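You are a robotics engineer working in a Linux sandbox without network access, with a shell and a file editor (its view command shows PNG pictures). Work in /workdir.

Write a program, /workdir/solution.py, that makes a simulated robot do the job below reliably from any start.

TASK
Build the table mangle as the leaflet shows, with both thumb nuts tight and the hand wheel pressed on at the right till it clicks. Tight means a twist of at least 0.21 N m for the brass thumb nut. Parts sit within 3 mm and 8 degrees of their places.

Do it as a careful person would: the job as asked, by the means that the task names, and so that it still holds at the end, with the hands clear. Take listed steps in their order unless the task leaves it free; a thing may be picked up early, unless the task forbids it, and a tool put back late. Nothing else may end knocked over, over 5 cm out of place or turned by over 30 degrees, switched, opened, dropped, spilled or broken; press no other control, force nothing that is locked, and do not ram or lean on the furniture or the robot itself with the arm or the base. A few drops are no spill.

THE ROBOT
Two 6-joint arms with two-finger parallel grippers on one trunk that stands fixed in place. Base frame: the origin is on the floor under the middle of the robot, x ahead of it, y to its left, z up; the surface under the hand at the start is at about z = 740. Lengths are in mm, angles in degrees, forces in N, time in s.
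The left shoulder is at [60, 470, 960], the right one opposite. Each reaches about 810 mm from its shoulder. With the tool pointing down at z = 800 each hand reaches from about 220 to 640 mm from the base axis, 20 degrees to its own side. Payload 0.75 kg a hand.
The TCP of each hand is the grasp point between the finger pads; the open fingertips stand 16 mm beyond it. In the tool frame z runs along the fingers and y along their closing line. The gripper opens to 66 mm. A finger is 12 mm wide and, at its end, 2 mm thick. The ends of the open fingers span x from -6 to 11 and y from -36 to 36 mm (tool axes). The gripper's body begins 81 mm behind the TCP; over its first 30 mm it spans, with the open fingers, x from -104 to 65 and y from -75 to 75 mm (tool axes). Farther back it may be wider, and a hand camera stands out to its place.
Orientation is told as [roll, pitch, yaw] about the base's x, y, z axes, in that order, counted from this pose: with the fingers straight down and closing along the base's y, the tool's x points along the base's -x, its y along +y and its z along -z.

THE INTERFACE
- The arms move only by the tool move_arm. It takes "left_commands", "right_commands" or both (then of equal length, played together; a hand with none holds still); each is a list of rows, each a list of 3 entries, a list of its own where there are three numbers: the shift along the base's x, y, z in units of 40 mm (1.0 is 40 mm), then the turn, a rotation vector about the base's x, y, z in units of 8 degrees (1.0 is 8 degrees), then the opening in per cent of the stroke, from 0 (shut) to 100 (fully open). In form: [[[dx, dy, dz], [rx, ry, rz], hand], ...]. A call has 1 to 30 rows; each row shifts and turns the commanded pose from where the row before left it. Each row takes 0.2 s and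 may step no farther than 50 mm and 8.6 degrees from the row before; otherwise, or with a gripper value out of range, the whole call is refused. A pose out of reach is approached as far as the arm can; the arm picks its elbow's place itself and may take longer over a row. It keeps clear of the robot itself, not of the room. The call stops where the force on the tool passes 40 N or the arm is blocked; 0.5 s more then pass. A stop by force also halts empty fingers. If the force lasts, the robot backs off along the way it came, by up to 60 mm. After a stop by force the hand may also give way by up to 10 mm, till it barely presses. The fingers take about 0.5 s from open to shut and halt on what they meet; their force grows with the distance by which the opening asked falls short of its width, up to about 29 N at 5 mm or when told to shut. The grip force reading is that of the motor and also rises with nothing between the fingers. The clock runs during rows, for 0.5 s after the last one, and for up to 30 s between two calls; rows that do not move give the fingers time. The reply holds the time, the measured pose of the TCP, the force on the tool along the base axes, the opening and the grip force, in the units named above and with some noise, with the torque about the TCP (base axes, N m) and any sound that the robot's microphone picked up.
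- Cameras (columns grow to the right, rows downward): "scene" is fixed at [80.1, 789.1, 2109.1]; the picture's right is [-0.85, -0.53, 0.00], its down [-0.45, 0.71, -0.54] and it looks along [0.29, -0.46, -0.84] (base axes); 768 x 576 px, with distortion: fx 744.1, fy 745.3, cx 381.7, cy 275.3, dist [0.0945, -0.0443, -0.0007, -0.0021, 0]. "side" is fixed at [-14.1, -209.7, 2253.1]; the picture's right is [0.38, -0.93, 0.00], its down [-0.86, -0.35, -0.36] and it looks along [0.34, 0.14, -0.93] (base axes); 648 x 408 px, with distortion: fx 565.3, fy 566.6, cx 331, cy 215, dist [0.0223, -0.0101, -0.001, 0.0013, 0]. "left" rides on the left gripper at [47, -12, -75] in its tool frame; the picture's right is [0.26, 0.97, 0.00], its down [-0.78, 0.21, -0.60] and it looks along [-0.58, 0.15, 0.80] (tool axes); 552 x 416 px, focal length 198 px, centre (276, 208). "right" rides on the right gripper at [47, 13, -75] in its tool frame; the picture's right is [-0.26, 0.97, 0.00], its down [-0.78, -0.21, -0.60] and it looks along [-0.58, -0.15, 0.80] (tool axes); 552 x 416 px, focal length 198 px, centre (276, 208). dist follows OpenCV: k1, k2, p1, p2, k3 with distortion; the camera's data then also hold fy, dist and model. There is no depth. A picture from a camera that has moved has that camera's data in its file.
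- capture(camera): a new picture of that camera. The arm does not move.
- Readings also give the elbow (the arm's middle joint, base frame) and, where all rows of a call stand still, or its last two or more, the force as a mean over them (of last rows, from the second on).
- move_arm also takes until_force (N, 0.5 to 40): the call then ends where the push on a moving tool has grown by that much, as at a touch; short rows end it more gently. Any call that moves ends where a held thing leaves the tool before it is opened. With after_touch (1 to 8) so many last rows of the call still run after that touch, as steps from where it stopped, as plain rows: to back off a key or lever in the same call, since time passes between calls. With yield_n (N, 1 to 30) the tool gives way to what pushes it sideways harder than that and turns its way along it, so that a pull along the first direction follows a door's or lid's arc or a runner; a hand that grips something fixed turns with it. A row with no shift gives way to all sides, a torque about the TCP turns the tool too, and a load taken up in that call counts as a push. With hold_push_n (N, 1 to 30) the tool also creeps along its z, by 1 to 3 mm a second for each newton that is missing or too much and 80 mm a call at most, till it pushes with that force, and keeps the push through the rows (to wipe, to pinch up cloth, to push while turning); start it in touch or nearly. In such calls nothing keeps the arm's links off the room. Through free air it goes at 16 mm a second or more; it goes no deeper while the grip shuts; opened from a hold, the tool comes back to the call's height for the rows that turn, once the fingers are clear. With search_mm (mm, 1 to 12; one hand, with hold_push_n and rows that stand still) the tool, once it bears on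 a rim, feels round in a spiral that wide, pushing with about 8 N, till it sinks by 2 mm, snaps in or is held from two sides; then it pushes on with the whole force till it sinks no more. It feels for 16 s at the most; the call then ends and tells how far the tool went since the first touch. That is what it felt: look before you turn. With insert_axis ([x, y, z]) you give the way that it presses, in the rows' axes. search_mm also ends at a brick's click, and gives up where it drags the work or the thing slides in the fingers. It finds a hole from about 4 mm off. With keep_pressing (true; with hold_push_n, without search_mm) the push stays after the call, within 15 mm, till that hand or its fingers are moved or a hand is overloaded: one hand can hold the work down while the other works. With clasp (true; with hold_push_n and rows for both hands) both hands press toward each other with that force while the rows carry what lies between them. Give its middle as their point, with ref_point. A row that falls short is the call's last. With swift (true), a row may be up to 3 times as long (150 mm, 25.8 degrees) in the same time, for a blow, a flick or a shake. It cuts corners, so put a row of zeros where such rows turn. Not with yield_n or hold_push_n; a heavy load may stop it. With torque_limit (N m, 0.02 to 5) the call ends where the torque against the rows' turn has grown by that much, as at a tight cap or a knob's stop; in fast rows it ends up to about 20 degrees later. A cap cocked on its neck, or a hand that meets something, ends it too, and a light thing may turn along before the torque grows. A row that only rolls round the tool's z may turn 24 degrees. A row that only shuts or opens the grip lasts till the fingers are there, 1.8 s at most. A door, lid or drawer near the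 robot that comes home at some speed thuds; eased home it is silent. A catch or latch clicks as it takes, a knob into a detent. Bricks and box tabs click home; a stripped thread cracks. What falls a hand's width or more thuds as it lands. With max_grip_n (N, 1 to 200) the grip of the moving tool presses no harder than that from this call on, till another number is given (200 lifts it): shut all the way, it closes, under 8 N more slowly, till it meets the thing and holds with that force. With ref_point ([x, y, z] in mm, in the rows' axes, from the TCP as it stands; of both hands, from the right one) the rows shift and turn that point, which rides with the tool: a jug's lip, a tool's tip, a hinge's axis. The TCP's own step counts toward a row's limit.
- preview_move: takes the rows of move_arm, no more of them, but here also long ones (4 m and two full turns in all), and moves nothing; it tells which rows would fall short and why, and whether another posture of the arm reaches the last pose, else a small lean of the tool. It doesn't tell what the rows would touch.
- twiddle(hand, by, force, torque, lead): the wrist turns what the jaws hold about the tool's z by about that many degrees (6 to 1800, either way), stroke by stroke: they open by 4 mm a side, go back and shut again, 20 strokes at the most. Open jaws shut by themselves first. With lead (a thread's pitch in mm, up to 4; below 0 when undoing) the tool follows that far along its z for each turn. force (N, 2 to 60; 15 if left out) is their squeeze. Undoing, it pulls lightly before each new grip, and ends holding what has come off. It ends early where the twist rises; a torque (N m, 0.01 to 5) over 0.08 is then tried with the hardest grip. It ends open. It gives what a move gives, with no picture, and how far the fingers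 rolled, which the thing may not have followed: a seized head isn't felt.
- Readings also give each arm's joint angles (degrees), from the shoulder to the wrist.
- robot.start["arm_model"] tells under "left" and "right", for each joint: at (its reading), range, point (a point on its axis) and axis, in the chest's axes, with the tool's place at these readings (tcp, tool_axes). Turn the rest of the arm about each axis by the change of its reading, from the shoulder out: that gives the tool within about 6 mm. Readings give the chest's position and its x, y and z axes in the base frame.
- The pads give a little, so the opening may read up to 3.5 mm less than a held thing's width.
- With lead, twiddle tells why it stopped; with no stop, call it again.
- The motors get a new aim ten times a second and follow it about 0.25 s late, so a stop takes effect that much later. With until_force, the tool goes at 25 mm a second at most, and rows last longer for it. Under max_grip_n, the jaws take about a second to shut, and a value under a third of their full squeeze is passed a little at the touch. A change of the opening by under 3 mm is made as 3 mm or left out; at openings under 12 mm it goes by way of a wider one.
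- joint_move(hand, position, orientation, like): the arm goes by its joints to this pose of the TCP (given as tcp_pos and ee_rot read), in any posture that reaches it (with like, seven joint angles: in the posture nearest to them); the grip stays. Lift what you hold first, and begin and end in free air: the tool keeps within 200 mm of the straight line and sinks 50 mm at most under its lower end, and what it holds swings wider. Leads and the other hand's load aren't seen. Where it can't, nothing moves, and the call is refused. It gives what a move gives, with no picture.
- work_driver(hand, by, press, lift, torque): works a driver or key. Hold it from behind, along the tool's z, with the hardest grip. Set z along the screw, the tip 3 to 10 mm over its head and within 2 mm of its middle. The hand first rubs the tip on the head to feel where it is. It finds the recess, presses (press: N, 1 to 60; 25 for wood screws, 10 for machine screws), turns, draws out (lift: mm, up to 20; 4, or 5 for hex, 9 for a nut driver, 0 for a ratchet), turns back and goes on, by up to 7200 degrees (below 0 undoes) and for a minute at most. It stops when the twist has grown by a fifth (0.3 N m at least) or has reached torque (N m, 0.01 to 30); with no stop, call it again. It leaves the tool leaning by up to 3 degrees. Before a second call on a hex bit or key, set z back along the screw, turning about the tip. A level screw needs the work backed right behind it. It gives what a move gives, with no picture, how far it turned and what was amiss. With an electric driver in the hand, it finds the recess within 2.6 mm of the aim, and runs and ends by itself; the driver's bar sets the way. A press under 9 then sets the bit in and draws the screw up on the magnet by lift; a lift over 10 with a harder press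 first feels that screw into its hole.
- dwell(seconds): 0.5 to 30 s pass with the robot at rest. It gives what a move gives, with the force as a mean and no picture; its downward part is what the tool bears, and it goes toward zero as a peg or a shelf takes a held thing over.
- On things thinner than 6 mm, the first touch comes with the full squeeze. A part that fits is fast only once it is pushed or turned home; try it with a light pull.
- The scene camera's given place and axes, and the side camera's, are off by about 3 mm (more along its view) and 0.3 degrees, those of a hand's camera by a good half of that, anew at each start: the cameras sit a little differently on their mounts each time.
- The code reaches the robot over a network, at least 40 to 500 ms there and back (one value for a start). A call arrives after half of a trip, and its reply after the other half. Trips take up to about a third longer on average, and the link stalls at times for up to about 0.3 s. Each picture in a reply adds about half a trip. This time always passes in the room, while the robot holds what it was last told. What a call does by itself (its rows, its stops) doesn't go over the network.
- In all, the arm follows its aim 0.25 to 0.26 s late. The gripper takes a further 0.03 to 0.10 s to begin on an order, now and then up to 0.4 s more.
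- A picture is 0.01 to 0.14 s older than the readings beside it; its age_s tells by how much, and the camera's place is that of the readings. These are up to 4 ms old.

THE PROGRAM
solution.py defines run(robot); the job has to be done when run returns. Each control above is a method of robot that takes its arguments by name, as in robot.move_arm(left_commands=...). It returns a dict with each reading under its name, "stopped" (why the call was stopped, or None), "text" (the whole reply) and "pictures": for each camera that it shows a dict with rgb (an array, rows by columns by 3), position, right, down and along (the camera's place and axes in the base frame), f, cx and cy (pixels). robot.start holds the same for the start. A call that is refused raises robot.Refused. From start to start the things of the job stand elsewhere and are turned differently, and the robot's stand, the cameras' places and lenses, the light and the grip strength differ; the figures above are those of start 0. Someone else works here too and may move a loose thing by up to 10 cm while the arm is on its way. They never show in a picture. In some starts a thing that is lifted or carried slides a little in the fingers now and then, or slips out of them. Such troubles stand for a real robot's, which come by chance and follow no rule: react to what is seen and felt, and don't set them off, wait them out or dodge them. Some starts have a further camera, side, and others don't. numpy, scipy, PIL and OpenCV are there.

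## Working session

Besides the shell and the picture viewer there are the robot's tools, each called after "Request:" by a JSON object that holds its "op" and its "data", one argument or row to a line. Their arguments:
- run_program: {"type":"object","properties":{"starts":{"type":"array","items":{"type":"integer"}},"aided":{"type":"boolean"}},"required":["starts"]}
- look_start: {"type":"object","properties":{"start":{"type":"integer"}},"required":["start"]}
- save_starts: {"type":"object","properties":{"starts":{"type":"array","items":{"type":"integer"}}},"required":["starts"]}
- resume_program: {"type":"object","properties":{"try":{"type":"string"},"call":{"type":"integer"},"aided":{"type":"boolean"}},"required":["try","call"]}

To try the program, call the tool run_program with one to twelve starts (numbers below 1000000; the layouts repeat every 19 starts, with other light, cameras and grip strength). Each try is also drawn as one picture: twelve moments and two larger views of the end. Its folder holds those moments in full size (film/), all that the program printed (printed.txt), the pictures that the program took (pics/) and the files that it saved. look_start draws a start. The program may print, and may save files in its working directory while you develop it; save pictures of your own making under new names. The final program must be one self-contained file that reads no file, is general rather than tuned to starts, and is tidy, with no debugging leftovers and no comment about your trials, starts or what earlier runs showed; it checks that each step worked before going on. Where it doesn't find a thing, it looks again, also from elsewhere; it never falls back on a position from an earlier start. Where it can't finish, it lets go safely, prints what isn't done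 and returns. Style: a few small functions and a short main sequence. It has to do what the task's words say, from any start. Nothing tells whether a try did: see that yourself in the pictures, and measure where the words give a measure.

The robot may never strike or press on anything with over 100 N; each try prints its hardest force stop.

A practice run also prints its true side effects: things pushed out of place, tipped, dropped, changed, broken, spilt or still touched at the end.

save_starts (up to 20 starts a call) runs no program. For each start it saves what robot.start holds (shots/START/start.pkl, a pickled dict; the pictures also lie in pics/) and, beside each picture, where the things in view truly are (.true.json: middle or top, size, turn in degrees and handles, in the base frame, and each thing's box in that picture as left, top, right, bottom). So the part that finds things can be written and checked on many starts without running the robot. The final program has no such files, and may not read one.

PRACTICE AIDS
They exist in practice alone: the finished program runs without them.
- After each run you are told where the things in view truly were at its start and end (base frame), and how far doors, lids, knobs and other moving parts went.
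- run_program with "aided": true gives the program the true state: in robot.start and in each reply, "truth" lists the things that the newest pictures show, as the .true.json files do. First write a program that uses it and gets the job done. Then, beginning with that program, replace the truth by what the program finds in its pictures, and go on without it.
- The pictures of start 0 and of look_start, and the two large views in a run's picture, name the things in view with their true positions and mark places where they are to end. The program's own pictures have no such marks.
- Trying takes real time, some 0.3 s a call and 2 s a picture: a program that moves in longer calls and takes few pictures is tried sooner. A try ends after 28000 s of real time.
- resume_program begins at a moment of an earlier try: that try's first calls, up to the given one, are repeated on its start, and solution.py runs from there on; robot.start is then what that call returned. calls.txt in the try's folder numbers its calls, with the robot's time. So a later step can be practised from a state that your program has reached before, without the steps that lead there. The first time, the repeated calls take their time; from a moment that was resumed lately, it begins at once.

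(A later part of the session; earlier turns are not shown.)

Request:
{"op": "run_program", "data": {
  "starts": [182,183,184,185,186,187,188,190,191,195,196,197]
}}

```text
start 182: the program ran to its end; ended at 1798 s after 1163 calls; force stops 0; side effects: none; picture: runs/084_start182/film.png
truly, at the start (base frame, mm): drip pan middle [436.0, -240.0, 752.0], turned -79.0 degrees; wooden bearing middle [451.0, 207.0, 753.0], turned -89.0 degrees; pressure block middle [460.0, 93.0, 754.0], turned -53.0 degrees; rubber buffer middle [358.0, -106.0, 752.0], turned -119.0 degrees; wooden bearing middle [394.0, 177.0, 753.0], turned -124.0 degrees; pressure block middle [376.0, 95.0, 754.0], turned -86.0 degrees; rubber buffer middle [502.0, -94.0, 752.0], turned -78.0 degrees; grey roller middle [698.0, 359.0, 768.0], turned 159.0 degrees; cream roller middle [624.0, 402.0, 768.0], turned -21.0 degrees; top bar middle [478.0, 461.0, 753.0], turned -81.0 degrees; feed board middle [373.0, 460.0, 746.0], turned -96.0 degrees; brass thumb nut middle [544.0, -177.0, 748.0], turned -118.0 degrees; brass thumb nut middle [633.0, -308.0, 748.0], turned -99.0 degrees; hand wheel middle [637.0, -211.0, 757.0], turned -83.0 degrees
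truly, at the end (base frame, mm): drip pan middle [590.0, 100.0, 764.0], turned -89.0 degrees; wooden bearing middle [590.0, 196.0, 803.0], turned -90.0 degrees; pressure block middle [590.0, 5.0, 876.0], turned -90.0 degrees; rubber buffer middle [591.0, 6.0, 893.0], turned -31.0 degrees; wooden bearing middle [590.0, 5.0, 803.0], turned -90.0 degrees; pressure block middle [590.0, 195.0, 876.0], turned -90.0 degrees; rubber buffer middle [591.0, 195.0, 894.0], turned -39.0 degrees; grey roller middle [590.0, 87.0, 810.0], turned 0.0 degrees; cream roller middle [590.0, 101.0, 850.0], turned 0.0 degrees; top bar middle [590.0, 101.0, 920.0], turned -90.0 degrees; feed board middle [538.0, 99.0, 814.0], turned -90.0 degrees; brass thumb nut middle [570.0, 195.0, 924.0], turned 35.0 degrees; brass thumb nut middle [609.0, 5.0, 924.0], turned -53.0 degrees; hand wheel middle [591.0, -39.0, 810.0], turned -180.0 degrees

start 183: the program ran to its end; ended at 2022 s after 1210 calls; force stops 0; side effects: none; picture: runs/084_start183/film.png
truly, at the start (base frame, mm): drip pan middle [417.0, -242.0, 752.0], turned -66.0 degrees; wooden bearing middle [462.0, 223.0, 753.0], turned -94.0 degrees; pressure block middle [395.0, 102.0, 754.0], turned -76.0 degrees; rubber buffer middle [393.0, -29.0, 752.0], turned -75.0 degrees; wooden bearing middle [455.0, 130.0, 753.0], turned -99.0 degrees; pressure block middle [449.0, 44.0, 754.0], turned -96.0 degrees; rubber buffer middle [457.0, -117.0, 752.0], turned -69.0 degrees; grey roller middle [710.0, 393.0, 768.0], turned 146.0 degrees; cream roller middle [647.0, 452.0, 768.0], turned -34.0 degrees; top bar middle [496.0, 404.0, 753.0], turned -108.0 degrees; feed board middle [375.0, 391.0,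 746.0], turned -96.0 degrees; brass thumb nut middle [560.0, -215.0, 748.0], turned -123.0 degrees; brass thumb nut middle [530.0, -332.0, 748.0], turned -91.0 degrees; hand wheel middle [657.0, -188.0, 757.0], turned -86.0 degrees
truly, at the end (base frame, mm): drip pan middle [589.0, 100.0, 764.0], turned -90.0 degrees; wooden bearing middle [590.0, 196.0, 803.0], turned -90.0 degrees; pressure block middle [590.0, 195.0, 876.0], turned -90.0 degrees; rubber buffer middle [591.0, 195.0, 893.0], turned -7.0 degrees; wooden bearing middle [590.0, 5.0, 803.0], turned -89.0 degrees; pressure block middle [590.0, 5.0, 876.0], turned -90.0 degrees; rubber buffer middle [590.0, 6.0, 894.0], turned -75.0 degrees; grey roller middle [590.0, 87.0, 810.0], turned 0.0 degrees; cream roller middle [591.0, 100.0, 850.0], turned 0.0 degrees; top bar middle [590.0, 101.0, 920.0], turned 90.0 degrees; feed board middle [537.0, 99.0, 814.0], turned -90.0 degrees; brass thumb nut middle [570.0, 195.0, 924.0], turned -111.0 degrees; brass thumb nut middle [609.0, 5.0, 924.0], turned -77.0 degrees; hand wheel middle [591.0, -39.0, 810.0], turned -180.0 degrees

start 184: the program ran to its end; ended at 1919 s after 1211 calls; force stops 0; side effects: none; picture: runs/084_start184/film.png
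truly, at the start (base frame, mm): drip pan middle [427.0, -207.0, 752.0], turned -94.0 degrees; wooden bearing middle [431.0, 210.0, 753.0], turned -112.0 degrees; pressure block middle [465.0, 139.0, 754.0], turned -107.0 degrees; rubber buffer middle [444.0, -33.0, 752.0], turned -121.0 degrees; wooden bearing middle [372.0, 196.0, 753.0], turned -86.0 degrees; pressure block middle [429.0, 46.0, 754.0], turned -92.0 degrees; rubber buffer middle [495.0, -97.0, 752.0], turned -121.0 degrees; grey roller middle [679.0, 392.0, 768.0], turned -168.0 degrees; cream roller middle [593.0, 388.0, 768.0], turned 12.0 degrees; top bar middle [493.0, 388.0, 753.0], turned -91.0 degrees; feed board middle [405.0, 443.0, 746.0], turned -83.0 degrees; brass thumb nut middle [503.0, -179.0, 748.0], turned -63.0 degrees; brass thumb nut middle [600.0, -296.0, 748.0], turned -99.0 degrees; hand wheel middle [623.0, -152.0, 757.0], turned -56.0 degrees
truly, at the end (base frame, mm): drip pan middle [590.0, 99.0, 764.0], turned -90.0 degrees; wooden bearing middle [590.0, 196.0, 803.0], turned -90.0 degrees; pressure block middle [590.0, 195.0, 876.0], turned -90.0 degrees; rubber buffer middle [591.0, 195.0, 894.0], turned 111.0 degrees; wooden bearing middle [590.0, 5.0, 803.0], turned -90.0 degrees; pressure block middle [590.0, 5.0, 876.0], turned -90.0 degrees; rubber buffer middle [591.0, 6.0, 893.0], turned 163.0 degrees; grey roller middle [590.0, 87.0, 810.0], turned 0.0 degrees; cream roller middle [589.0, 101.0, 850.0], turned 0.0 degrees; top bar middle [589.0, 101.0, 920.0], turned -90.0 degrees; feed board middle [539.0, 99.0, 814.0], turned 90.0 degrees; brass thumb nut middle [570.0, 195.0, 924.0], turned -16.0 degrees; brass thumb nut middle [609.0, 5.0, 924.0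], turned -66.0 degrees; hand wheel middle [591.0, -39.0, 810.0], turned -180.0 degrees

start 185: the program ran to its end; ended at 2190 s after 1195 calls; force stops 0; side effects: none; picture: runs/084_start185/film.png
truly, at the start (base frame, mm): drip pan middle [435.0, -274.0, 752.0], turned -82.0 degrees; wooden bearing middle [378.0, 265.0, 753.0], turned -115.0 degrees; pressure block middle [375.0, 80.0, 754.0], turned -64.0 degrees; rubber buffer middle [377.0, 29.0, 752.0], turned -62.0 degrees; wooden bearing middle [450.0, 195.0, 753.0], turned -61.0 degrees; pressure block middle [434.0, 85.0, 754.0], turned -81.0 degrees; rubber buffer middle [578.0, -101.0, 752.0], turned -56.0 degrees; grey roller middle [759.0, 393.0, 768.0], turned 170.0 degrees; cream roller middle [678.0, 422.0, 768.0], turned -10.0 degrees; top bar middle [535.0, 453.0, 753.0], turned -74.0 degrees; feed board middle [406.0, 472.0, 746.0], turned -86.0 degrees; brass thumb nut middle [516.0, -100.0, 748.0], turned -112.0 degrees; brass thumb nut middle [512.0, -204.0, 748.0], turned -85.0 degrees; hand wheel middle [618.0, -285.0, 757.0], turned -85.0 degrees
truly, at the end (base frame, mm): drip pan middle [590.0, 100.0, 764.0], turned -90.0 degrees; wooden bearing middle [590.0, 196.0, 803.0], turned -90.0 degrees; pressure block middle [590.0, 5.0, 876.0], turned -90.0 degrees; rubber buffer middle [589.0, 195.0, 894.0], turned 33.0 degrees; wooden bearing middle [590.0, 5.0, 803.0], turned -90.0 degrees; pressure block middle [590.0, 195.0, 876.0], turned -90.0 degrees; rubber buffer middle [590.0, 5.0, 894.0], turned -63.0 degrees; grey roller middle [591.0, 87.0, 810.0], turned 0.0 degrees; cream roller middle [589.0, 100.0, 850.0], turned 0.0 degrees; top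 bar middle [591.0, 101.0, 920.0], turned -90.0 degrees; feed board middle [539.0, 99.0, 814.0], turned 90.0 degrees; brass thumb nut middle [570.0, 195.0, 924.0], turned 16.0 degrees; brass thumb nut middle [609.0, 5.0, 924.0], turned -119.0 degrees; hand wheel middle [591.0, -39.0, 810.0], turned -180.0 degrees

start 186: the program ran to its end; ended at 2264 s after 1584 calls; force stops 0; side effects: none; picture: runs/084_start186/film.png
truly, at the start (base frame, mm): drip pan middle [441.0, -281.0, 752.0], turned -91.0 degrees; wooden bearing middle [436.0, 258.0, 753.0], turned -52.0 degrees; pressure block middle [427.0, 69.0, 754.0], turned -103.0 degrees; rubber buffer middle [459.0, -102.0, 752.0], turned -95.0 degrees; wooden bearing middle [525.0, 191.0, 753.0], turned -79.0 degrees; pressure block middle [521.0, 107.0, 754.0], turned -63.0 degrees; rubber buffer middle [412.0, -63.0, 752.0], turned -97.0 degrees; grey roller middle [740.0, 360.0, 768.0], turned 150.0 degrees; cream roller middle [673.0, 414.0, 768.0], turned -30.0 degrees; top bar middle [535.0, 432.0, 753.0], turned -94.0 degrees; feed board middle [425.0, 422.0, 746.0], turned -86.0 degrees; brass thumb nut middle [574.0, -213.0, 748.0], turned -80.0 degrees; brass thumb nut middle [509.0, -148.0, 748.0], turned -73.0 degrees; hand wheel middle [700.0, -268.0, 757.0], turned -126.0 degrees
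truly, at the end (base frame, mm): drip pan middle [639.0, 100.0, 764.0], turned -90.0 degrees; wooden bearing middle [640.0, 196.0, 803.0], turned -90.0 degrees; pressure block middle [640.0, 5.0, 876.0], turned -90.0 degrees; rubber buffer middle [641.0, 5.0, 894.0], turned -140.0 degrees; wooden bearing middle [640.0, 5.0, 803.0], turned -90.0 degrees; pressure block middle [641.0, 194.0, 876.0], turned -90.0 degrees; rubber buffer middle [641.0, 194.0, 894.0], turned -21.0 degrees; grey roller middle [639.0, 87.0, 810.0], turned 0.0 degrees; cream roller middle [640.0, 101.0, 850.0], turned 0.0 degrees; top bar middle [639.0, 100.0, 920.0], turned -90.0 degrees; feed board middle [587.0, 99.0, 814.0], turned -90.0 degrees; brass thumb nut middle [659.0, 5.0, 924.0], turned -143.0 degrees; brass thumb nut middle [620.0, 195.0, 924.0], turned -59.0 degrees; hand wheel middle [639.0, -39.0, 810.0], turned 180.0 degrees

start 187: the program ran to its end; ended at 1809 s after 1183 calls; force stops 0; side effects: none; picture: runs/084_start187/film.png
truly, at the start (base frame, mm): drip pan middle [397.0, -221.0, 752.0], turned -72.0 degrees; wooden bearing middle [545.0, 310.0, 753.0], turned -90.0 degrees; pressure block middle [470.0, 29.0, 754.0], turned -123.0 degrees; rubber buffer middle [358.0, -19.0, 752.0], turned -86.0 degrees; wooden bearing middle [474.0, 110.0, 753.0], turned -98.0 degrees; pressure block middle [409.0, 48.0, 754.0], turned -90.0 degrees; rubber buffer middle [560.0, -69.0, 752.0], turned -59.0 degrees; grey roller middle [756.0, 435.0, 768.0], turned -163.0 degrees; cream roller middle [671.0, 424.0, 768.0], turned 17.0 degrees; top bar middle [469.0, 373.0, 753.0], turned -90.0 degrees; feed board middle [395.0, 442.0,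 746.0], turned -88.0 degrees; brass thumb nut middle [491.0, -143.0, 748.0], turned -62.0 degrees; brass thumb nut middle [598.0, -301.0, 748.0], turned -94.0 degrees; hand wheel middle [604.0, -207.0, 757.0], turned -113.0 degrees
truly, at the end (base frame, mm): drip pan middle [591.0, 102.0, 764.0], turned 91.0 degrees; wooden bearing middle [590.0, 196.0, 803.0], turned -90.0 degrees; pressure block middle [590.0, 5.0, 876.0], turned 90.0 degrees; rubber buffer middle [590.0, 196.0, 893.0], turned 13.0 degrees; wooden bearing middle [590.0, 5.0, 803.0], turned -90.0 degrees; pressure block middle [590.0, 195.0, 876.0], turned -90.0 degrees; rubber buffer middle [590.0, 6.0, 894.0], turned -66.0 degrees; grey roller middle [590.0, 87.0, 810.0], turned 0.0 degrees; cream roller middle [591.0, 101.0, 850.0], turned 0.0 degrees; top bar middle [590.0, 101.0, 920.0], turned -90.0 degrees; feed board middle [538.0, 99.0, 814.0], turned 90.0 degrees; brass thumb nut middle [570.0, 195.0, 924.0], turned 45.0 degrees; brass thumb nut middle [609.0, 5.0, 924.0], turned -83.0 degrees; hand wheel middle [591.0, -39.0, 810.0], turned -180.0 degrees

start 188: the program ran to its end; ended at 2072 s after 1256 calls; force stops 0; side effects: none; picture: runs/084_start188/film.png
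truly, at the start (base frame, mm): drip pan middle [398.0, -228.0, 752.0], turned -72.0 degrees; wooden bearing middle [369.0, 244.0, 753.0], turned -91.0 degrees; pressure block middle [427.0, 75.0, 754.0], turned -62.0 degrees; rubber buffer middle [390.0, -30.0, 752.0], turned -116.0 degrees; wooden bearing middle [363.0, 43.0, 753.0], turned -114.0 degrees; pressure block middle [471.0, 19.0, 754.0], turned -99.0 degrees; rubber buffer middle [529.0, -117.0, 752.0], turned -121.0 degrees; grey roller middle [676.0, 410.0, 768.0], turned -168.0 degrees; cream roller middle [590.0, 406.0, 768.0], turned 12.0 degrees; top bar middle [463.0, 403.0, 753.0], turned -92.0 degrees; feed board middle [386.0, 423.0, 746.0], turned -86.0 degrees; brass thumb nut middle [628.0, -160.0, 748.0], turned -109.0 degrees; brass thumb nut middle [515.0, -319.0, 748.0], turned -92.0 degrees; hand wheel middle [606.0, -259.0, 757.0], turned -81.0 degrees
truly, at the end (base frame, mm): drip pan middle [590.0, 100.0, 764.0], turned -91.0 degrees; wooden bearing middle [590.0, 196.0, 803.0], turned -90.0 degrees; pressure block middle [590.0, 195.0, 876.0], turned -90.0 degrees; rubber buffer middle [591.0, 196.0, 894.0], turned -81.0 degrees; wooden bearing middle [590.0, 5.0, 803.0], turned 90.0 degrees; pressure block middle [590.0, 5.0, 876.0], turned -90.0 degrees; rubber buffer middle [591.0, 5.0, 894.0], turned -117.0 degrees; grey roller middle [590.0, 87.0, 810.0], turned 0.0 degrees; cream roller middle [590.0, 101.0, 850.0], turned 0.0 degrees; top bar middle [590.0, 101.0, 920.0], turned -90.0 degrees; feed board middle [537.0, 99.0, 814.0], turned 90.0 degrees; brass thumb nut middle [570.0, 195.0, 924.0], turned 62.0 degrees; brass thumb nut middle [609.0, 5.0, 924.0],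 turned -142.0 degrees; hand wheel middle [591.0, -39.0, 810.0], turned -180.0 degrees

start 190: the program ran to its end; ended at 2363 s after 1396 calls; force stops 0; side effects: none; picture: runs/084_start190/film.png
truly, at the start (base frame, mm): drip pan middle [410.0, -278.0, 752.0], turned -63.0 degrees; wooden bearing middle [466.0, 154.0, 753.0], turned -93.0 degrees; pressure block middle [441.0, 81.0, 754.0], turned -85.0 degrees; rubber buffer middle [371.0, -65.0, 752.0], turned -70.0 degrees; wooden bearing middle [387.0, 205.0, 753.0], turned -94.0 degrees; pressure block middle [516.0, -77.0, 754.0], turned -74.0 degrees; rubber buffer middle [448.0, 4.0, 752.0], turned -72.0 degrees; grey roller middle [734.0, 416.0, 768.0], turned 153.0 degrees; cream roller middle [665.0, 467.0, 768.0], turned -27.0 degrees; top bar middle [518.0, 349.0, 753.0], turned -110.0 degrees; feed board middle [396.0, 445.0, 746.0], turned -82.0 degrees; brass thumb nut middle [638.0, -91.0, 748.0], turned -86.0 degrees; brass thumb nut middle [575.0, -332.0, 748.0], turned -111.0 degrees; hand wheel middle [596.0, -219.0, 757.0], turned -101.0 degrees
truly, at the end (base frame, mm): drip pan middle [589.0, 99.0, 764.0], turned -90.0 degrees; wooden bearing middle [590.0, 5.0, 803.0], turned -89.0 degrees; pressure block middle [590.0, 195.0, 876.0], turned -90.0 degrees; rubber buffer middle [589.0, 5.0, 894.0], turned -124.0 degrees; wooden bearing middle [590.0, 196.0, 803.0], turned -90.0 degrees; pressure block middle [590.0, 5.0, 876.0], turned -90.0 degrees; rubber buffer middle [589.0, 196.0, 893.0], turned -51.0 degrees; grey roller middle [590.0, 87.0, 810.0], turned 0.0 degrees; cream roller middle [591.0, 101.0, 850.0], turned 0.0 degrees; top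 bar middle [591.0, 99.0, 920.0], turned 90.0 degrees; feed board middle [538.0, 99.0, 814.0], turned -90.0 degrees; brass thumb nut middle [571.0, 195.0, 924.0], turned 66.0 degrees; brass thumb nut middle [610.0, 5.0, 924.0], turned -143.0 degrees; hand wheel middle [591.0, -39.0, 810.0], turned -180.0 degrees

start 191: the program ran to its end; ended at 1824 s after 1073 calls; force stops 0; side effects: none; picture: runs/084_start191/film.png
truly, at the start (base frame, mm): drip pan middle [412.0, -161.0, 752.0], turned -107.0 degrees; wooden bearing middle [413.0, 309.0, 753.0], turned -79.0 degrees; pressure block middle [469.0, 88.0, 754.0], turned -125.0 degrees; rubber buffer middle [412.0, 21.0, 752.0], turned -70.0 degrees; wooden bearing middle [423.0, 239.0, 753.0], turned -70.0 degrees; pressure block middle [463.0, 170.0, 754.0], turned -108.0 degrees; rubber buffer middle [471.0, -40.0, 752.0], turned -72.0 degrees; grey roller middle [694.0, 465.0, 768.0], turned -152.0 degrees; cream roller middle [612.0, 438.0, 768.0], turned 28.0 degrees; top bar middle [491.0, 451.0, 753.0], turned -91.0 degrees; feed board middle [385.0, 477.0, 746.0], turned -81.0 degrees; brass thumb nut middle [562.0, -89.0, 748.0], turned -70.0 degrees; brass thumb nut middle [502.0, -142.0, 748.0], turned -125.0 degrees; hand wheel middle [596.0, -208.0, 757.0], turned -103.0 degrees
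truly, at the end (base frame, mm): drip pan middle [589.0, 149.0, 764.0], turned -90.0 degrees; wooden bearing middle [590.0, 246.0, 803.0], turned -90.0 degrees; pressure block middle [590.0, 56.0, 876.0], turned -90.0 degrees; rubber buffer middle [590.0, 246.0, 893.0], turned -58.0 degrees; wooden bearing middle [590.0, 55.0, 803.0], turned -90.0 degrees; pressure block middle [590.0, 246.0, 876.0], turned -90.0 degrees; rubber buffer middle [591.0, 55.0, 893.0], turned -39.0 degrees; grey roller middle [591.0, 137.0, 810.0], turned 0.0 degrees; cream roller middle [590.0, 151.0, 850.0], turned 0.0 degrees; top bar middle [591.0, 150.0, 920.0], turned -90.0 degrees; feed board middle [538.0, 149.0, 814.0], turned 90.0 degrees; brass thumb nut middle [570.0, 245.0, 924.0], turned 21.0 degrees; brass thumb nut middle [609.0, 55.0, 924.0], turned -92.0 degrees; hand wheel middle [591.0, 11.0, 810.0], turned -180.0 degrees

start 195: the program ran to its end; ended at 2176 s after 1440 calls; force stops 0; side effects: none; picture: runs/084_start195/film.png
truly, at the start (base frame, mm): drip pan middle [433.0, -281.0, 752.0], turned -87.0 degrees; wooden bearing middle [531.0, 242.0, 753.0], turned -123.0 degrees; pressure block middle [485.0, 90.0, 754.0], turned -110.0 degrees; rubber buffer middle [511.0, 14.0, 752.0], turned -110.0 degrees; wooden bearing middle [469.0, 179.0, 753.0], turned -59.0 degrees; pressure block middle [433.0, -43.0, 754.0], turned -124.0 degrees; rubber buffer middle [425.0, 28.0, 752.0], turned -103.0 degrees; grey roller middle [706.0, 375.0, 768.0], turned -172.0 degrees; cream roller middle [620.0, 378.0, 768.0], turned 8.0 degrees; top bar middle [526.0, 425.0, 753.0], turned -85.0 degrees; feed board middle [420.0, 422.0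, 746.0], turned -92.0 degrees; brass thumb nut middle [555.0, -201.0, 748.0], turned -106.0 degrees; brass thumb nut middle [588.0, -280.0, 748.0], turned -86.0 degrees; hand wheel middle [665.0, -178.0, 757.0], turned -66.0 degrees
truly, at the end (base frame, mm): drip pan middle [639.0, 99.0, 764.0], turned -90.0 degrees; wooden bearing middle [640.0, 196.0, 803.0], turned -90.0 degrees; pressure block middle [640.0, 195.0, 876.0], turned -90.0 degrees; rubber buffer middle [640.0, 5.0, 894.0], turned -53.0 degrees; wooden bearing middle [640.0, 5.0, 803.0], turned -90.0 degrees; pressure block middle [640.0, 5.0, 876.0], turned -90.0 degrees; rubber buffer middle [641.0, 194.0, 893.0], turned -91.0 degrees; grey roller middle [640.0, 87.0, 810.0], turned 0.0 degrees; cream roller middle [640.0, 101.0, 850.0], turned 0.0 degrees; top bar middle [640.0, 99.0, 920.0], turned -90.0 degrees; feed board middle [587.0, 99.0, 814.0], turned -90.0 degrees; brass thumb nut middle [620.0, 195.0, 924.0], turned -85.0 degrees; brass thumb nut middle [659.0, 5.0, 924.0], turned -60.0 degrees; hand wheel middle [640.0, -39.0, 810.0], turned -180.0 degrees

start 196: the program ran to its end; ended at 1852 s after 1196 calls; force stops 0; side effects: none; picture: runs/084_start196/film.png
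truly, at the start (base frame, mm): drip pan middle [436.0, -271.0, 752.0], turned -80.0 degrees; wooden bearing middle [406.0, 271.0, 753.0], turned -59.0 degrees; pressure block middle [461.0, 168.0, 754.0], turned -83.0 degrees; rubber buffer middle [506.0, -192.0, 752.0], turned -88.0 degrees; wooden bearing middle [389.0, 177.0, 753.0], turned -110.0 degrees; pressure block middle [381.0, 58.0, 754.0], turned -102.0 degrees; rubber buffer middle [475.0, -32.0, 752.0], turned -126.0 degrees; grey roller middle [775.0, 299.0, 768.0], turned -152.0 degrees; cream roller middle [694.0, 271.0, 768.0], turned 28.0 degrees; top bar middle [524.0, 339.0, 753.0], turned -117.0 degrees; feed board middle [372.0, 459.0, 746.0], turned -93.0 degrees; brass thumb nut middle [596.0, -118.0, 748.0], turned -79.0 degrees; brass thumb nut middle [426.0, -145.0, 748.0], turned -70.0 degrees; hand wheel middle [598.0, -295.0, 757.0], turned -108.0 degrees
truly, at the end (base frame, mm): drip pan middle [591.0, 100.0, 764.0], turned -90.0 degrees; wooden bearing middle [590.0, 196.0, 803.0], turned -90.0 degrees; pressure block middle [590.0, 195.0, 876.0], turned -90.0 degrees; rubber buffer middle [589.0, 5.0, 894.0], turned -91.0 degrees; wooden bearing middle [590.0, 5.0, 803.0], turned -89.0 degrees; pressure block middle [590.0, 5.0, 876.0], turned -91.0 degrees; rubber buffer middle [590.0, 194.0, 893.0], turned -57.0 degrees; grey roller middle [590.0, 87.0, 810.0], turned 1.0 degrees; cream roller middle [591.0, 101.0, 850.0], turned 0.0 degrees; top bar middle [591.0, 101.0, 920.0], turned 90.0 degrees; feed board middle [537.0, 99.0, 814.0], turned -90.0 degrees; brass thumb nut middle [570.0, 195.0, 924.0], turned 71.0 degrees; brass thumb nut middle [609.0, 5.0, 924.0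], turned -120.0 degrees; hand wheel middle [591.0, -39.0, 810.0], turned -179.0 degrees

start 197: the program ran to its end; ended at 3769 s after 1291 calls; force stops 0; side effects: none; picture: runs/084_start197/film.png
truly, at the start (base frame, mm): drip pan middle [434.0, -296.0, 752.0], turned -84.0 degrees; wooden bearing middle [392.0, 286.0, 753.0], turned -94.0 degrees; pressure block middle [454.0, 86.0, 754.0], turned -107.0 degrees; rubber buffer middle [368.0, -106.0, 752.0], turned -67.0 degrees; wooden bearing middle [412.0, 210.0, 753.0], turned -108.0 degrees; pressure block middle [444.0, -14.0, 754.0], turned -116.0 degrees; rubber buffer middle [429.0, -107.0, 752.0], turned -113.0 degrees; grey roller middle [782.0, 300.0, 768.0], turned 159.0 degrees; cream roller middle [708.0, 343.0, 768.0], turned -21.0 degrees; top bar middle [540.0, 311.0, 753.0], turned -122.0 degrees; feed board middle [393.0, 459.0, 746.0], turned -85.0 degrees; brass thumb nut middle [532.0, -160.0, 748.0], turned -64.0 degrees; brass thumb nut middle [606.0, -300.0, 748.0], turned -74.0 degrees; hand wheel middle [633.0, -205.0, 757.0], turned -66.0 degrees
truly, at the end (base frame, mm): drip pan middle [589.0, 99.0, 764.0], turned -90.0 degrees; wooden bearing middle [591.0, 195.0, 909.0], turned -90.0 degrees; pressure block middle [454.0, 86.0, 754.0], turned -107.0 degrees; rubber buffer middle [368.0, -106.0, 752.0], turned -67.0 degrees; wooden bearing middle [590.0, 5.0, 803.0], turned -90.0 degrees; pressure block middle [444.0, -14.0, 754.0], turned -116.0 degrees; rubber buffer middle [429.0, -107.0, 752.0], turned -113.0 degrees; grey roller middle [782.0, 300.0, 768.0], turned 159.0 degrees; cream roller middle [708.0, 343.0, 768.0], turned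 -21.0 degrees; top bar middle [540.0, 311.0, 753.0], turned -122.0 degrees; feed board middle [393.0, 459.0, 746.0], turned -85.0 degrees; brass thumb nut middle [532.0, -160.0, 748.0], turned -64.0 degrees; brass thumb nut middle [627.0, -356.0, 748.0], turned -74.0 degrees; hand wheel middle [633.0, -205.0, 757.0], turned -66.0 degrees; roller rest middle [747.0, 328.0, 748.0], turned -111.0 degrees
```

```bash
cd /workdir; for r in 182 183 184 185 186 187 188 190 191 195 196 197; do python w/sum.py 084_start$r | grep -v '^ *$' | sed -E 's/@[0-9]+//g' | grep -E '^084|!' | grep -v '!cpu' | cut -c1-170 | uniq -c; done
```

```text
      1 084_start182 L11 | 0 T P lt18^ s67 | 1 T lt54v s75 | 2 T lt48^ s76 | 3 S T lt56^ s85 | 4 T lt40^ s84 | 5 T lt54v s80 | 6 T lt30^ s75 | 7 T lt55v s76 | 8 T lt42^ s81 | 9 T
      1    !the feed board was not where it had been
      1 084_start183 L12 | 0 T P lt27^ s73 | 1 T lt54v s73 | 2 T lt48^ s69 | 3 S T lt56^ s80 | 4 T lt39^ s82 | 5 T lt54v s74 | 6 T lt30^ s72 | 7 T rt54v s75 | 8 T lt30^ s73 | 9 T
      1 084_start184 L13 | 0 T L T lt14v s63 | 1 T lt54v s70 | 2 T lt48^ s74 | 3 T lt61v s75 | 4 T lt40^ s83 | 5 T lt54v s56 | 6 T lt24^ s59 | 7 T rt54v s67 | 8 T lt30^ <596 stop
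      1    !the left arm was stopped (left hand): the held thing left the tool; the commanded pose is now the measured one
      1    !the buffer slipped out of the fingers
      1 084_start185 L14 | 0 T L T lt14v s51 | 1 T lt54v s69 | 2 T lt48v s66 | 3 T lt24^ S T lt64^ s76 | 4 S T lt34^ s65 | 5 T L T lt54v s78 | 6 T lt30^ s66 | 7 T rt55v s67 | 8 T
      1    !the left arm was stopped (right hand): the held thing left the tool; the commanded pose is now the measured on
      1    !the feed board slipped out of the fingers
      1 084_start186 L15 | 0 T P lt30^ s66 | 1 T L T lt72^ s71 | 2 T lt48^ s62 | 3 T lt24^ S T lt64^ s83 | 4 S T lt40^ s81 | 5 T L T lt72^* s66 | 6 T lt30^ s66 | 7 T rt54v s70 | 
      1 084_start187 L16 | 0 T L T lt15v s54 | 1 T lt54v s75 | 2 T lt48v s68 | 3 S T lt61^ s71 | 4 S T lt40^ s74 | 5 T L T lt54v s63 | 6 T lt30^ s59 | 7 T rt54v s78 | 8 T lt30^ s
      1 084_start188 L17 | 0 T P lt17^ s68 | 1 T L T rt48^ s70 | 2 T lt48v s79 | 3 T lt69^ s78 | 4 T lt40^ s87 | 5 T lt54v* s74 | 6 T lt30^ <541 thud stopped (left hand): the hel
      1    !the left arm was stopped (left hand): the held thing left the tool; the commanded pose is now the measured one
      1    !the pressure block slipped out of the fingers
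      1    !no way to bring the pressure block to its place
      1 084_start190 L0 | 0 T P lt18^ s62 | 1 T lt48^ s67 | 2 T lt48v s78 | 3 T lt24^ S T lt57v s78 | 4 T lt36^* s81 | 5 T rt54v* s75 | 6 T 
      1    !the pressure block was not where it had been
      1 084_start191 L1 | 0 T L T lt35^ s72 | 1 T lt48^ s61 | 2 T lt54v s77 | 3 T lt37^ s86 | 4 T lt36^ s82 | 5 T lt54v s74 | 6 T lt24^ s54 | 7 T lt42^ s73 | 8 T lt30^ s80 | 9 T 
      1 084_start195 L5 | 0 T P lt27^ s57 | 1 T L T lt66^ s62 | 2 T lt54v s61 | 3 S T lt61^ s74 | 4 T lt40^ s68 s55 | 5 T L T lt72^ s64 | 6 T lt24^ s52 | 7 T lt54v s63 | 8 T lt30
      1    !the left arm was stopped (left hand): the held thing left the tool; the commanded pose is now the measured one
      1    !the thumb nut slipped out of the fingers
      1 084_start196 L6 | 0 T L T lt14v s63 | 1 T lt54v s65 | 2 T lt48^ s73 | 3 T 
      1    !the top bar was not where it had been
      1 084_start197 L7 | 0 T P lt18^ s66 | 1 T lt54v** s69 | 2 T lt54v******* s00 s39 s47 
      1    !the bearing does not sit right
      1    !the bearing was not where it had been
      1    !the bearing was not found
      1    !the bearing was not where it had been
      1    !the bearing was not found
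      2    !the bearing was not where it had been
      1    !no way to bring the bearing to its place
      1    !the bearing was not where it had been
```

```bash
cd /workdir && cat w/st.sh; w/st.sh 084_start197 2 'search' 170 | head -130
```

```text
#!/bin/bash
# st.sh run step exclude width
awk "/===== $2 /{f=1} /== SNAP/{if(f)exit} f" /workdir/runs/$1/printed.txt | grep -vE "${3:-zzzz}" | sed -E 's/ sd \[.*//; s/\[ +/[/g; s/ +/ /g; s/ [0-9]+s\]//; s/^\[//' | cut -c1-${4:-130}
306 ===== 2 bearing 1
306 take:l c1.2 w25 t54 az-3v L15 z0
317 loose bearing left 0.62 160 [-1.1 1.7 0.2 0.2 0. -0.2]
317 settle [-0.6 2.1 0.9 0.1 0.4 -0.4]
318 glide [1.3 1. -0.8 -0.1 0.1 0.2]
319 loose bearing left 0.66 175 [-0.3 0.5 -0.1 0. -0. 0.2]
321 settle [-0.2 0.8 0.4 -0.2 -0. 0.2]
322 width 24.4 25.0 32.7 [-0.6 1.3 -0.2 0. 0.2 0.2]
323 held bearing left 0.61 121 [-0.3 -0.8 -0. -1.1 -0. 0.5]
325 held bearing left 0.71 106 [-0. 0. 0. 0.1 -0. -0.1]
325 put:l c2.1 w25 t54 az-1v L20 z50
331 held bearing left 0.46 67 [4.9 0.2 2.5 0.2 10.5 0.2]
331 frame left 0.54 86 [-0.4 0.2 -0.4 -0. 0. -0. ]
336 held bearing left 0.41 60 [-0. 0. -0. -0. 0. -0.1]
336 frame left 0.59 87 [0.2 -0.1 0. -0. 0.1 -0.1]
340 approach [0.1 0.3 -0.2 -0.1 -0.1 0.1] [0. 0. 0.]
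341 slide 117.2 117.1 [-0.5 0.3 117.2 0.1 0.2 -0. ] [-0.5 0.3 0. ]
342 slide 115.1 115.1 [0.8 0.6 115.1 0.1 -0. -0.1] [-0.3 -0.9 -0.5]
343 slide 112.8 113.1 [0.3 0.8 112.8 0.2 -0.2 -0. ] [-0.7 0.1 0.1]
344 slide 111.3 111.1 [-0.1 0.9 111.3 -0.1 0. 0.2] [-2.6 1.1 0.9]
345 slide 110.4 109.1 [0.1 -0.3 110.4 -0.3 -0.1 0.1] [-8.2 4.2 2. ]
346 slide 110.2 107.1 [0.2 -0.3 110.2 0.1 -0.4 0. ] [-6.2 3. 5.5]
347 poke
348 slide 11.8 12.1 [-0.4 1. -11.8 0. -0.1 0.2] [2.9 -1.1 -1.9]
349 slide 9.8 10.1 [-0.4 1.1 -9.8 -0.1 0. 0.2] [2.6 -1. -2.4]
350 slide 7.9 8.1 [-0.1 0.8 -7.9 -0.1 -0. 0.2] [2.9 -1.6 -2.9]
351 slide 6.2 6.1 [-0.4 0.7 -6.2 -0. -0. 0.1] [3.5 -2.2 -3.6]
352 slide 4.0 4.1 [-0.1 0.5 -4. -0.1 0. 0.2] [3.8 -1.8 -3.2]
353 slide 2.3 2.1 [0.2 0.5 -2.3 -0. 0. 0.2] [3.5 -1.5 -2.5]
354 slide 0.1 0.1 [0.4 0.4 -0.1 -0.2 -0.2 0.2] [4.3 -2.9 -2.5]
355 held bearing left 0.48 69 [0. -0. 0. 0. -0. 0.1]
355 frame left 0.52 77 [-0.1 -0.1 0.1 -0. 0. -0. ]
359 approach [-0.6 -0.5 -0.4 -0.1 -0. -0.1] [0. 0. 0.]
360 slide 117.0 116.9 [-0.4 -0.1 117. 0.1 0. -0.1] [-1. 2.1 0.6]
361 slide 115.2 114.9 [0.3 -0.2 115.2 0. -0.1 -0.2] [0. 1. 1.5]
362 slide 114.4 112.9 [0.6 -0.3 114.4 -0.2 -0.2 -0. ] [-2.9 1.3 2. ]
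363 slide 111.6 110.9 [0.1 -0. 111.6 -0. -0.2 0. ] [-0.2 0.1 0.5]
364 slide 109.8 108.9 [-0.4 0.1 109.8 0. -0.1 0.1] [-0.6 0. 3.1]
365 slide 109.7 106.9 [-0.3 0.1 109.7 0. -0.2 0.1] [-3.8 1.5 4.9]
366 slide 109.5 104.9 [-0.2 0. 109.5 0.1 -0.3 0.1] [-6.1 2. 5.2]
367 poke
368 slide 20.4 12.8 [-0.5 -0.1 -20.4 0. 0.6 0. ] [9.8 -4.5 -10.5]
369 nudge 1.5 [0.4 0. 7.3 -0.3 -0.5 -0.1] [0. -0.2 -0.8]
369 slide 12.9 12.9 [0. 0. -12.9 -0.2 0.1 -0. ] [2.8 -1. -3.5]
370 slide 8.3 10.0 [-0.1 0.4 -8.3 -0.1 0.1 0. ] [3.9 -1.6 -4.7]
371 slide 8.1 8.0 [0.1 0.2 -8.1 -0.3 -0. 0. ] [2.6 -0.3 -4.8]
372 slide 6.5 6.0 [-0.3 0.7 -6.5 0.1 0.1 -0. ] [2.9 -0.2 -4.3]
373 slide 4.5 4.0 [-0.1 0.8 -4.5 0.1 0.1 0.1] [3.4 -0.9 -5. ]
374 slide 2.3 2.0 [0.7 0.7 -2.3 0.2 0.1 0.1] [4.2 -0.9 -4.5]
375 slide 0.8 0.0 [-0.1 0.4 -0.8 0. 0.1 -0. ] [5.5 -2.5 -3.9]
376 slide -1.3 -2.0 [0.3 0.5 1.3 0.1 0. 0.2] [3.6 -0.8 -4.6]
377 held bearing left 0.47 67 [-0. -0. 0. -0. -0. 0.1]
377 frame left 0.60 86 [-0.2 -0.1 0.2 -0. -0. 0.1]
381 approach [-0.6 -0.4 -0.8 0.1 0.1 0.1] [0. 0. 0.]
382 slide 115.6 116.5 [-0.4 -0.2 115.6 0.3 0. 0. ] [1.3 -0.6 0.3]
383 slide 114.4 114.5 [-0. -0.2 114.4 0.4 -0.1 -0.2] [0.2 -0.4 -0.5]
384 slide 112.6 112.5 [-0.5 0.1 112.6 0.3 -0. -0.2] [0.3 -0.6 0.4]
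385 slide 111.6 110.5 [-0.3 -0.2 111.6 0.2 -0. -0.2] [-3.5 1.6 1.5]
386 slide 111.2 108.5 [-0.2 -0.3 111.2 -0. -0.1 -0. ] [-6. 2.7 2.7]
387 slide 110.4 106.5 [-0.3 -0.2 110.4 0.2 -0.4 -0.2] [-4.5 1.4 3.3]
388 slide 109.9 104.5 [-0.3 -0.2 109.9 0.3 -0.5 -0.2] [-10.2 5.2 5.3]
389 poke
390 slide 12.1 12.5 [-0.2 0.7 -12.1 -0. -0.1 -0. ] [8.7 -3.5 -5.4]
391 slide 10.4 10.4 [-0.8 1.3 -10.4 -0.1 0.1 0.2] [8.5 -2.3 -5.7]
392 slide 9.9 8.4 [-0.3 1. -9.9 -0.2 -0. 0.2] [8.3 -2.6 -4.2]
393 slide 6.1 6.4 [-0.8 1.6 -6.1 0.1 0. 0.1] [8.2 -2.6 -6.3]
394 slide 6.2 4.4 [-0.8 0.8 -6.2 -0. 0.1 0. ] [7.6 -2.5 -6.3]
395 slide 3.5 2.4 [-0.9 -0.3 -3.5 -0.2 0.2 -0.3] [9. -3.2 -4.6]
396 slide 0.0 0.4 [0.2 1.7 -0. 0.1 -0.2 0.3] [8.8 -1.9 -4.6]
397 held bearing left 0.48 69 [-0. -0. 0. -0.1 -0.1 0.2]
397 frame left 0.61 89 [-0.1 0. -0.1 -0. -0. -0. ]
401 approach [0.1 -0.8 0. -0.2 -0. -0.2] [0. 0. 0.]
402 slide 116.8 117.3 [0.1 -0. 116.8 -0.1 0. -0.1] [-0.8 -0.3 -0.6]
403 slide 114.8 115.3 [-0.1 0.5 114.8 0.1 0.1 -0.1] [0.1 1.8 -1.2]
404 slide 114.0 113.3 [0. 0.3 114. 0.2 0.1 -0.1] [-0.3 1.1 0.1]
405 slide 111.6 111.3 [0.9 0.5 111.6 -0. -0. -0. ] [1.1 0.7 0. ]
406 slide 109.1 109.3 [0.9 0.9 109.1 0.1 0. 0.1] [1.2 0.6 0.2]
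407 slide 109.0 107.3 [0.9 0.7 109. 0.1 -0.2 0.1] [-1.2 1.1 1.9]
408 slide 108.7 105.3 [1.1 0.7 108.7 0.2 -0.4 0.1] [-4.9 2.4 3.9]
409 slide 108.8 103.3 [1.2 0.7 108.8 0.4 -0.6 0.1] [-7.3 4.1 6.1]
410 poke
411 slide 21.3 13.5 [-0.6 -0.1 -21.3 0.3 0.6 0. ] [8.2 -4.2 -4.9]
412 nudge 1.5 [0.5 -0.2 6.1 -0.3 -0.5 -0. ] [0.3 0.3 -1.2]
412 slide 15.1 15.1 [0. 0. -15.1 0. 0.1 0. ] [4.2 -1.9 -0.9]
413 slide 10.5 10.0 [0.4 -0.7 -10.5 -0. 0.2 -0. ] [4. -2.4 -0.9]
414 slide 7.9 8.0 [0.2 -0.3 -7.9 -0.1 -0.1 0. ] [6.5 -3.9 -1.2]
415 slide 6.3 6.0 [0.1 0.2 -6.3 0.1 0. 0. ] [3.4 -1.9 -1.9]
416 slide 4.2 4.0 [-0. 0.1 -4.2 -0.1 -0.1 0.1] [4. -2.6 -2. ]
417 slide 2.1 2.0 [0.3 -0.1 -2.1 -0.1 -0.1 0.1] [3.9 -1.8 -2.2]
418 slide 1.7 0.0 [0.3 -0.1 -1.7 -0.1 -0.1 0.1] [4.3 -2.6 -1.3]
419 slide -1.2 -2.0 [0.4 -0.2 1.2 -0. -0. 0.1] [4.5 -2.8 -1.7]
420 held bearing left 0.48 70 [0. 0. 0. 0. -0. 0.2]
420 frame left 0.60 87 [-0.1 0. -0.1 -0. 0. -0. ]
424 approach [-0.6 -0.2 -2. 0.1 0.3 -0.1] [0. 0. 0.]
425 slide 116.5 115.3 [-0.7 -0.2 116.5 0.3 -0.3 0.1] [-3.6 1.2 2.6]
426 slide 116.3 113.3 [-0.5 -0.2 116.3 0.4 -0.3 0.1] [-5.4 2.5 3.7]
427 slide 114.6 111.3 [-0.8 -0.2 114.6 0.4 -0.2 0.2] [-11. 4.9 6.4]
428 poke
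429 slide 9.9 10.0 [0.8 -0.5 -9.9 -0. 0. 0.2] [-0.9 -1.8 -2. ]
430 slide 7.7 8.0 [-0.1 -1.3 -7.7 -0.2 0.1 -0.1] [1. -2.6 -0.3]
431 slide 6.9 6.0 [-0.6 0.7 -6.9 0.1 0.3 0.2] [1.8 -2.1 -0.2]
432 slide 4.0 4.0 [-0.8 -0.1 -4. -0. 0.2 0. ] [1. -2.2 -0.3]
433 slide 1.4 2.0 [-0.1 -0. -1.4 0.3 -0. -0.1] [0.1 0.3 -1.4]
434 slide -0.6 0.0 [-0.4 -0. 0.6 0.2 0. -0.1] [-1.1 -1.9 -1.2]
435 held bearing left 0.49 71 [-0. -0.1 -0. 0.1 -0. -0. ]
435 frame left 0.62 91 [0.1 0.1 -0.2 -0. 0.1 -0. ]
439 approach [-0.4 -0.3 0.6 -0. 0.1 -0.2] [0. 0. 0.]
440 slide 118.0 117.9 [-0.2 0.9 118. 0.2 0.2 -0.1] [-1.4 0.6 0.6]
441 slide 116.1 115.9 [0.8 0.9 116.1 -0. 0. 0. ] [-0.9 -0.4 0.2]
442 slide 114.9 113.9 [0.3 1.4 114.9 0. 0.1 0.2] [-1.4 -0.8 1.1]
443 slide 113.0 111.9 [0.4 1.7 113. 0. 0.1 0.2] [-0.8 -0.7 0.5]
444 slide 111.0 109.9 [0. 1.2 111. -0. 0.1 0.1] [-1. -0.5 1.2]
445 slide 110.2 107.9 [-0.2 1.1 110.2 0.2 0.1 0.1] [-4.3 0.8 2.5]
446 slide 110.0 105.9 [0. 1.1 110. 0.4 -0.3 -0. ] [-6.2 1.9 4.9]
447 poke
448 slide 12.1 12.4 [0.8 0.4 -12.1 0.4 0. 0.1] [1.5 0. -3.3]
449 slide 9.2 10.2 [0.4 -0.6 -9.2 0.1 -0. -0.1] [3.9 -1.5 -2.9]
450 slide 7.9 8.2 [0.2 -0.9 -7.9 0.1 -0. -0.2] [3.6 -1.9 -2.8]
451 slide 7.3 6.2 [-1.1 0.2 -7.3 0.1 0.4 -0. ] [3.6 -1.1 -3.6]
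452 slide 2.7 4.2 [0.4 -0.3 -2.7 -0.1 -0.2 -0. ] [2. -0.6 -2.8]
453 slide 1.5 2.2 [0.5 -0.2 -1.5 -0.1 -0.3 -0. ] [2.8 -0.5 -4. ]
454 slide 0.4 0.2 [0.1 0.2 -0.4 -0. -0.2 0. ] [3.2 -0.9 -3.6]
455 held bearing left 0.54 79 [0. -0. 0. -0. 0. 0.1]
455 frame left 0.61 89 [-0. -0.2 -0. 0. 0. 0.1]
459 approach [0.1 -0.6 2.3 -0.1 -0.2 -0.1] [0. 0. 0.]
460 slide 121.1 119.6 [0.2 -0.7 121.1 -0.1 -0.2 -0.1] [1.3 -0.8 1. ]
461 slide 118.7 117.6 [-0.8 -0.1 118.7 -0. -0.1 -0.1] [1.6 -1.1 1. ]
462 slide 115.9 115.6 [-0.1 -0.9 115.9 0.3 -0. 0.1] [-1.7 0.5 0.4]
463 slide 113.5 113.6 [-0.7 -1. 113.5 -0.1 -0.1 0.1] [0.8 -2.2 0.9]
464 slide 112.0 111.6 [-0.4 -0.9 112. -0.1 -0.1 0.1] [1.8 -0.5 1.7]
```

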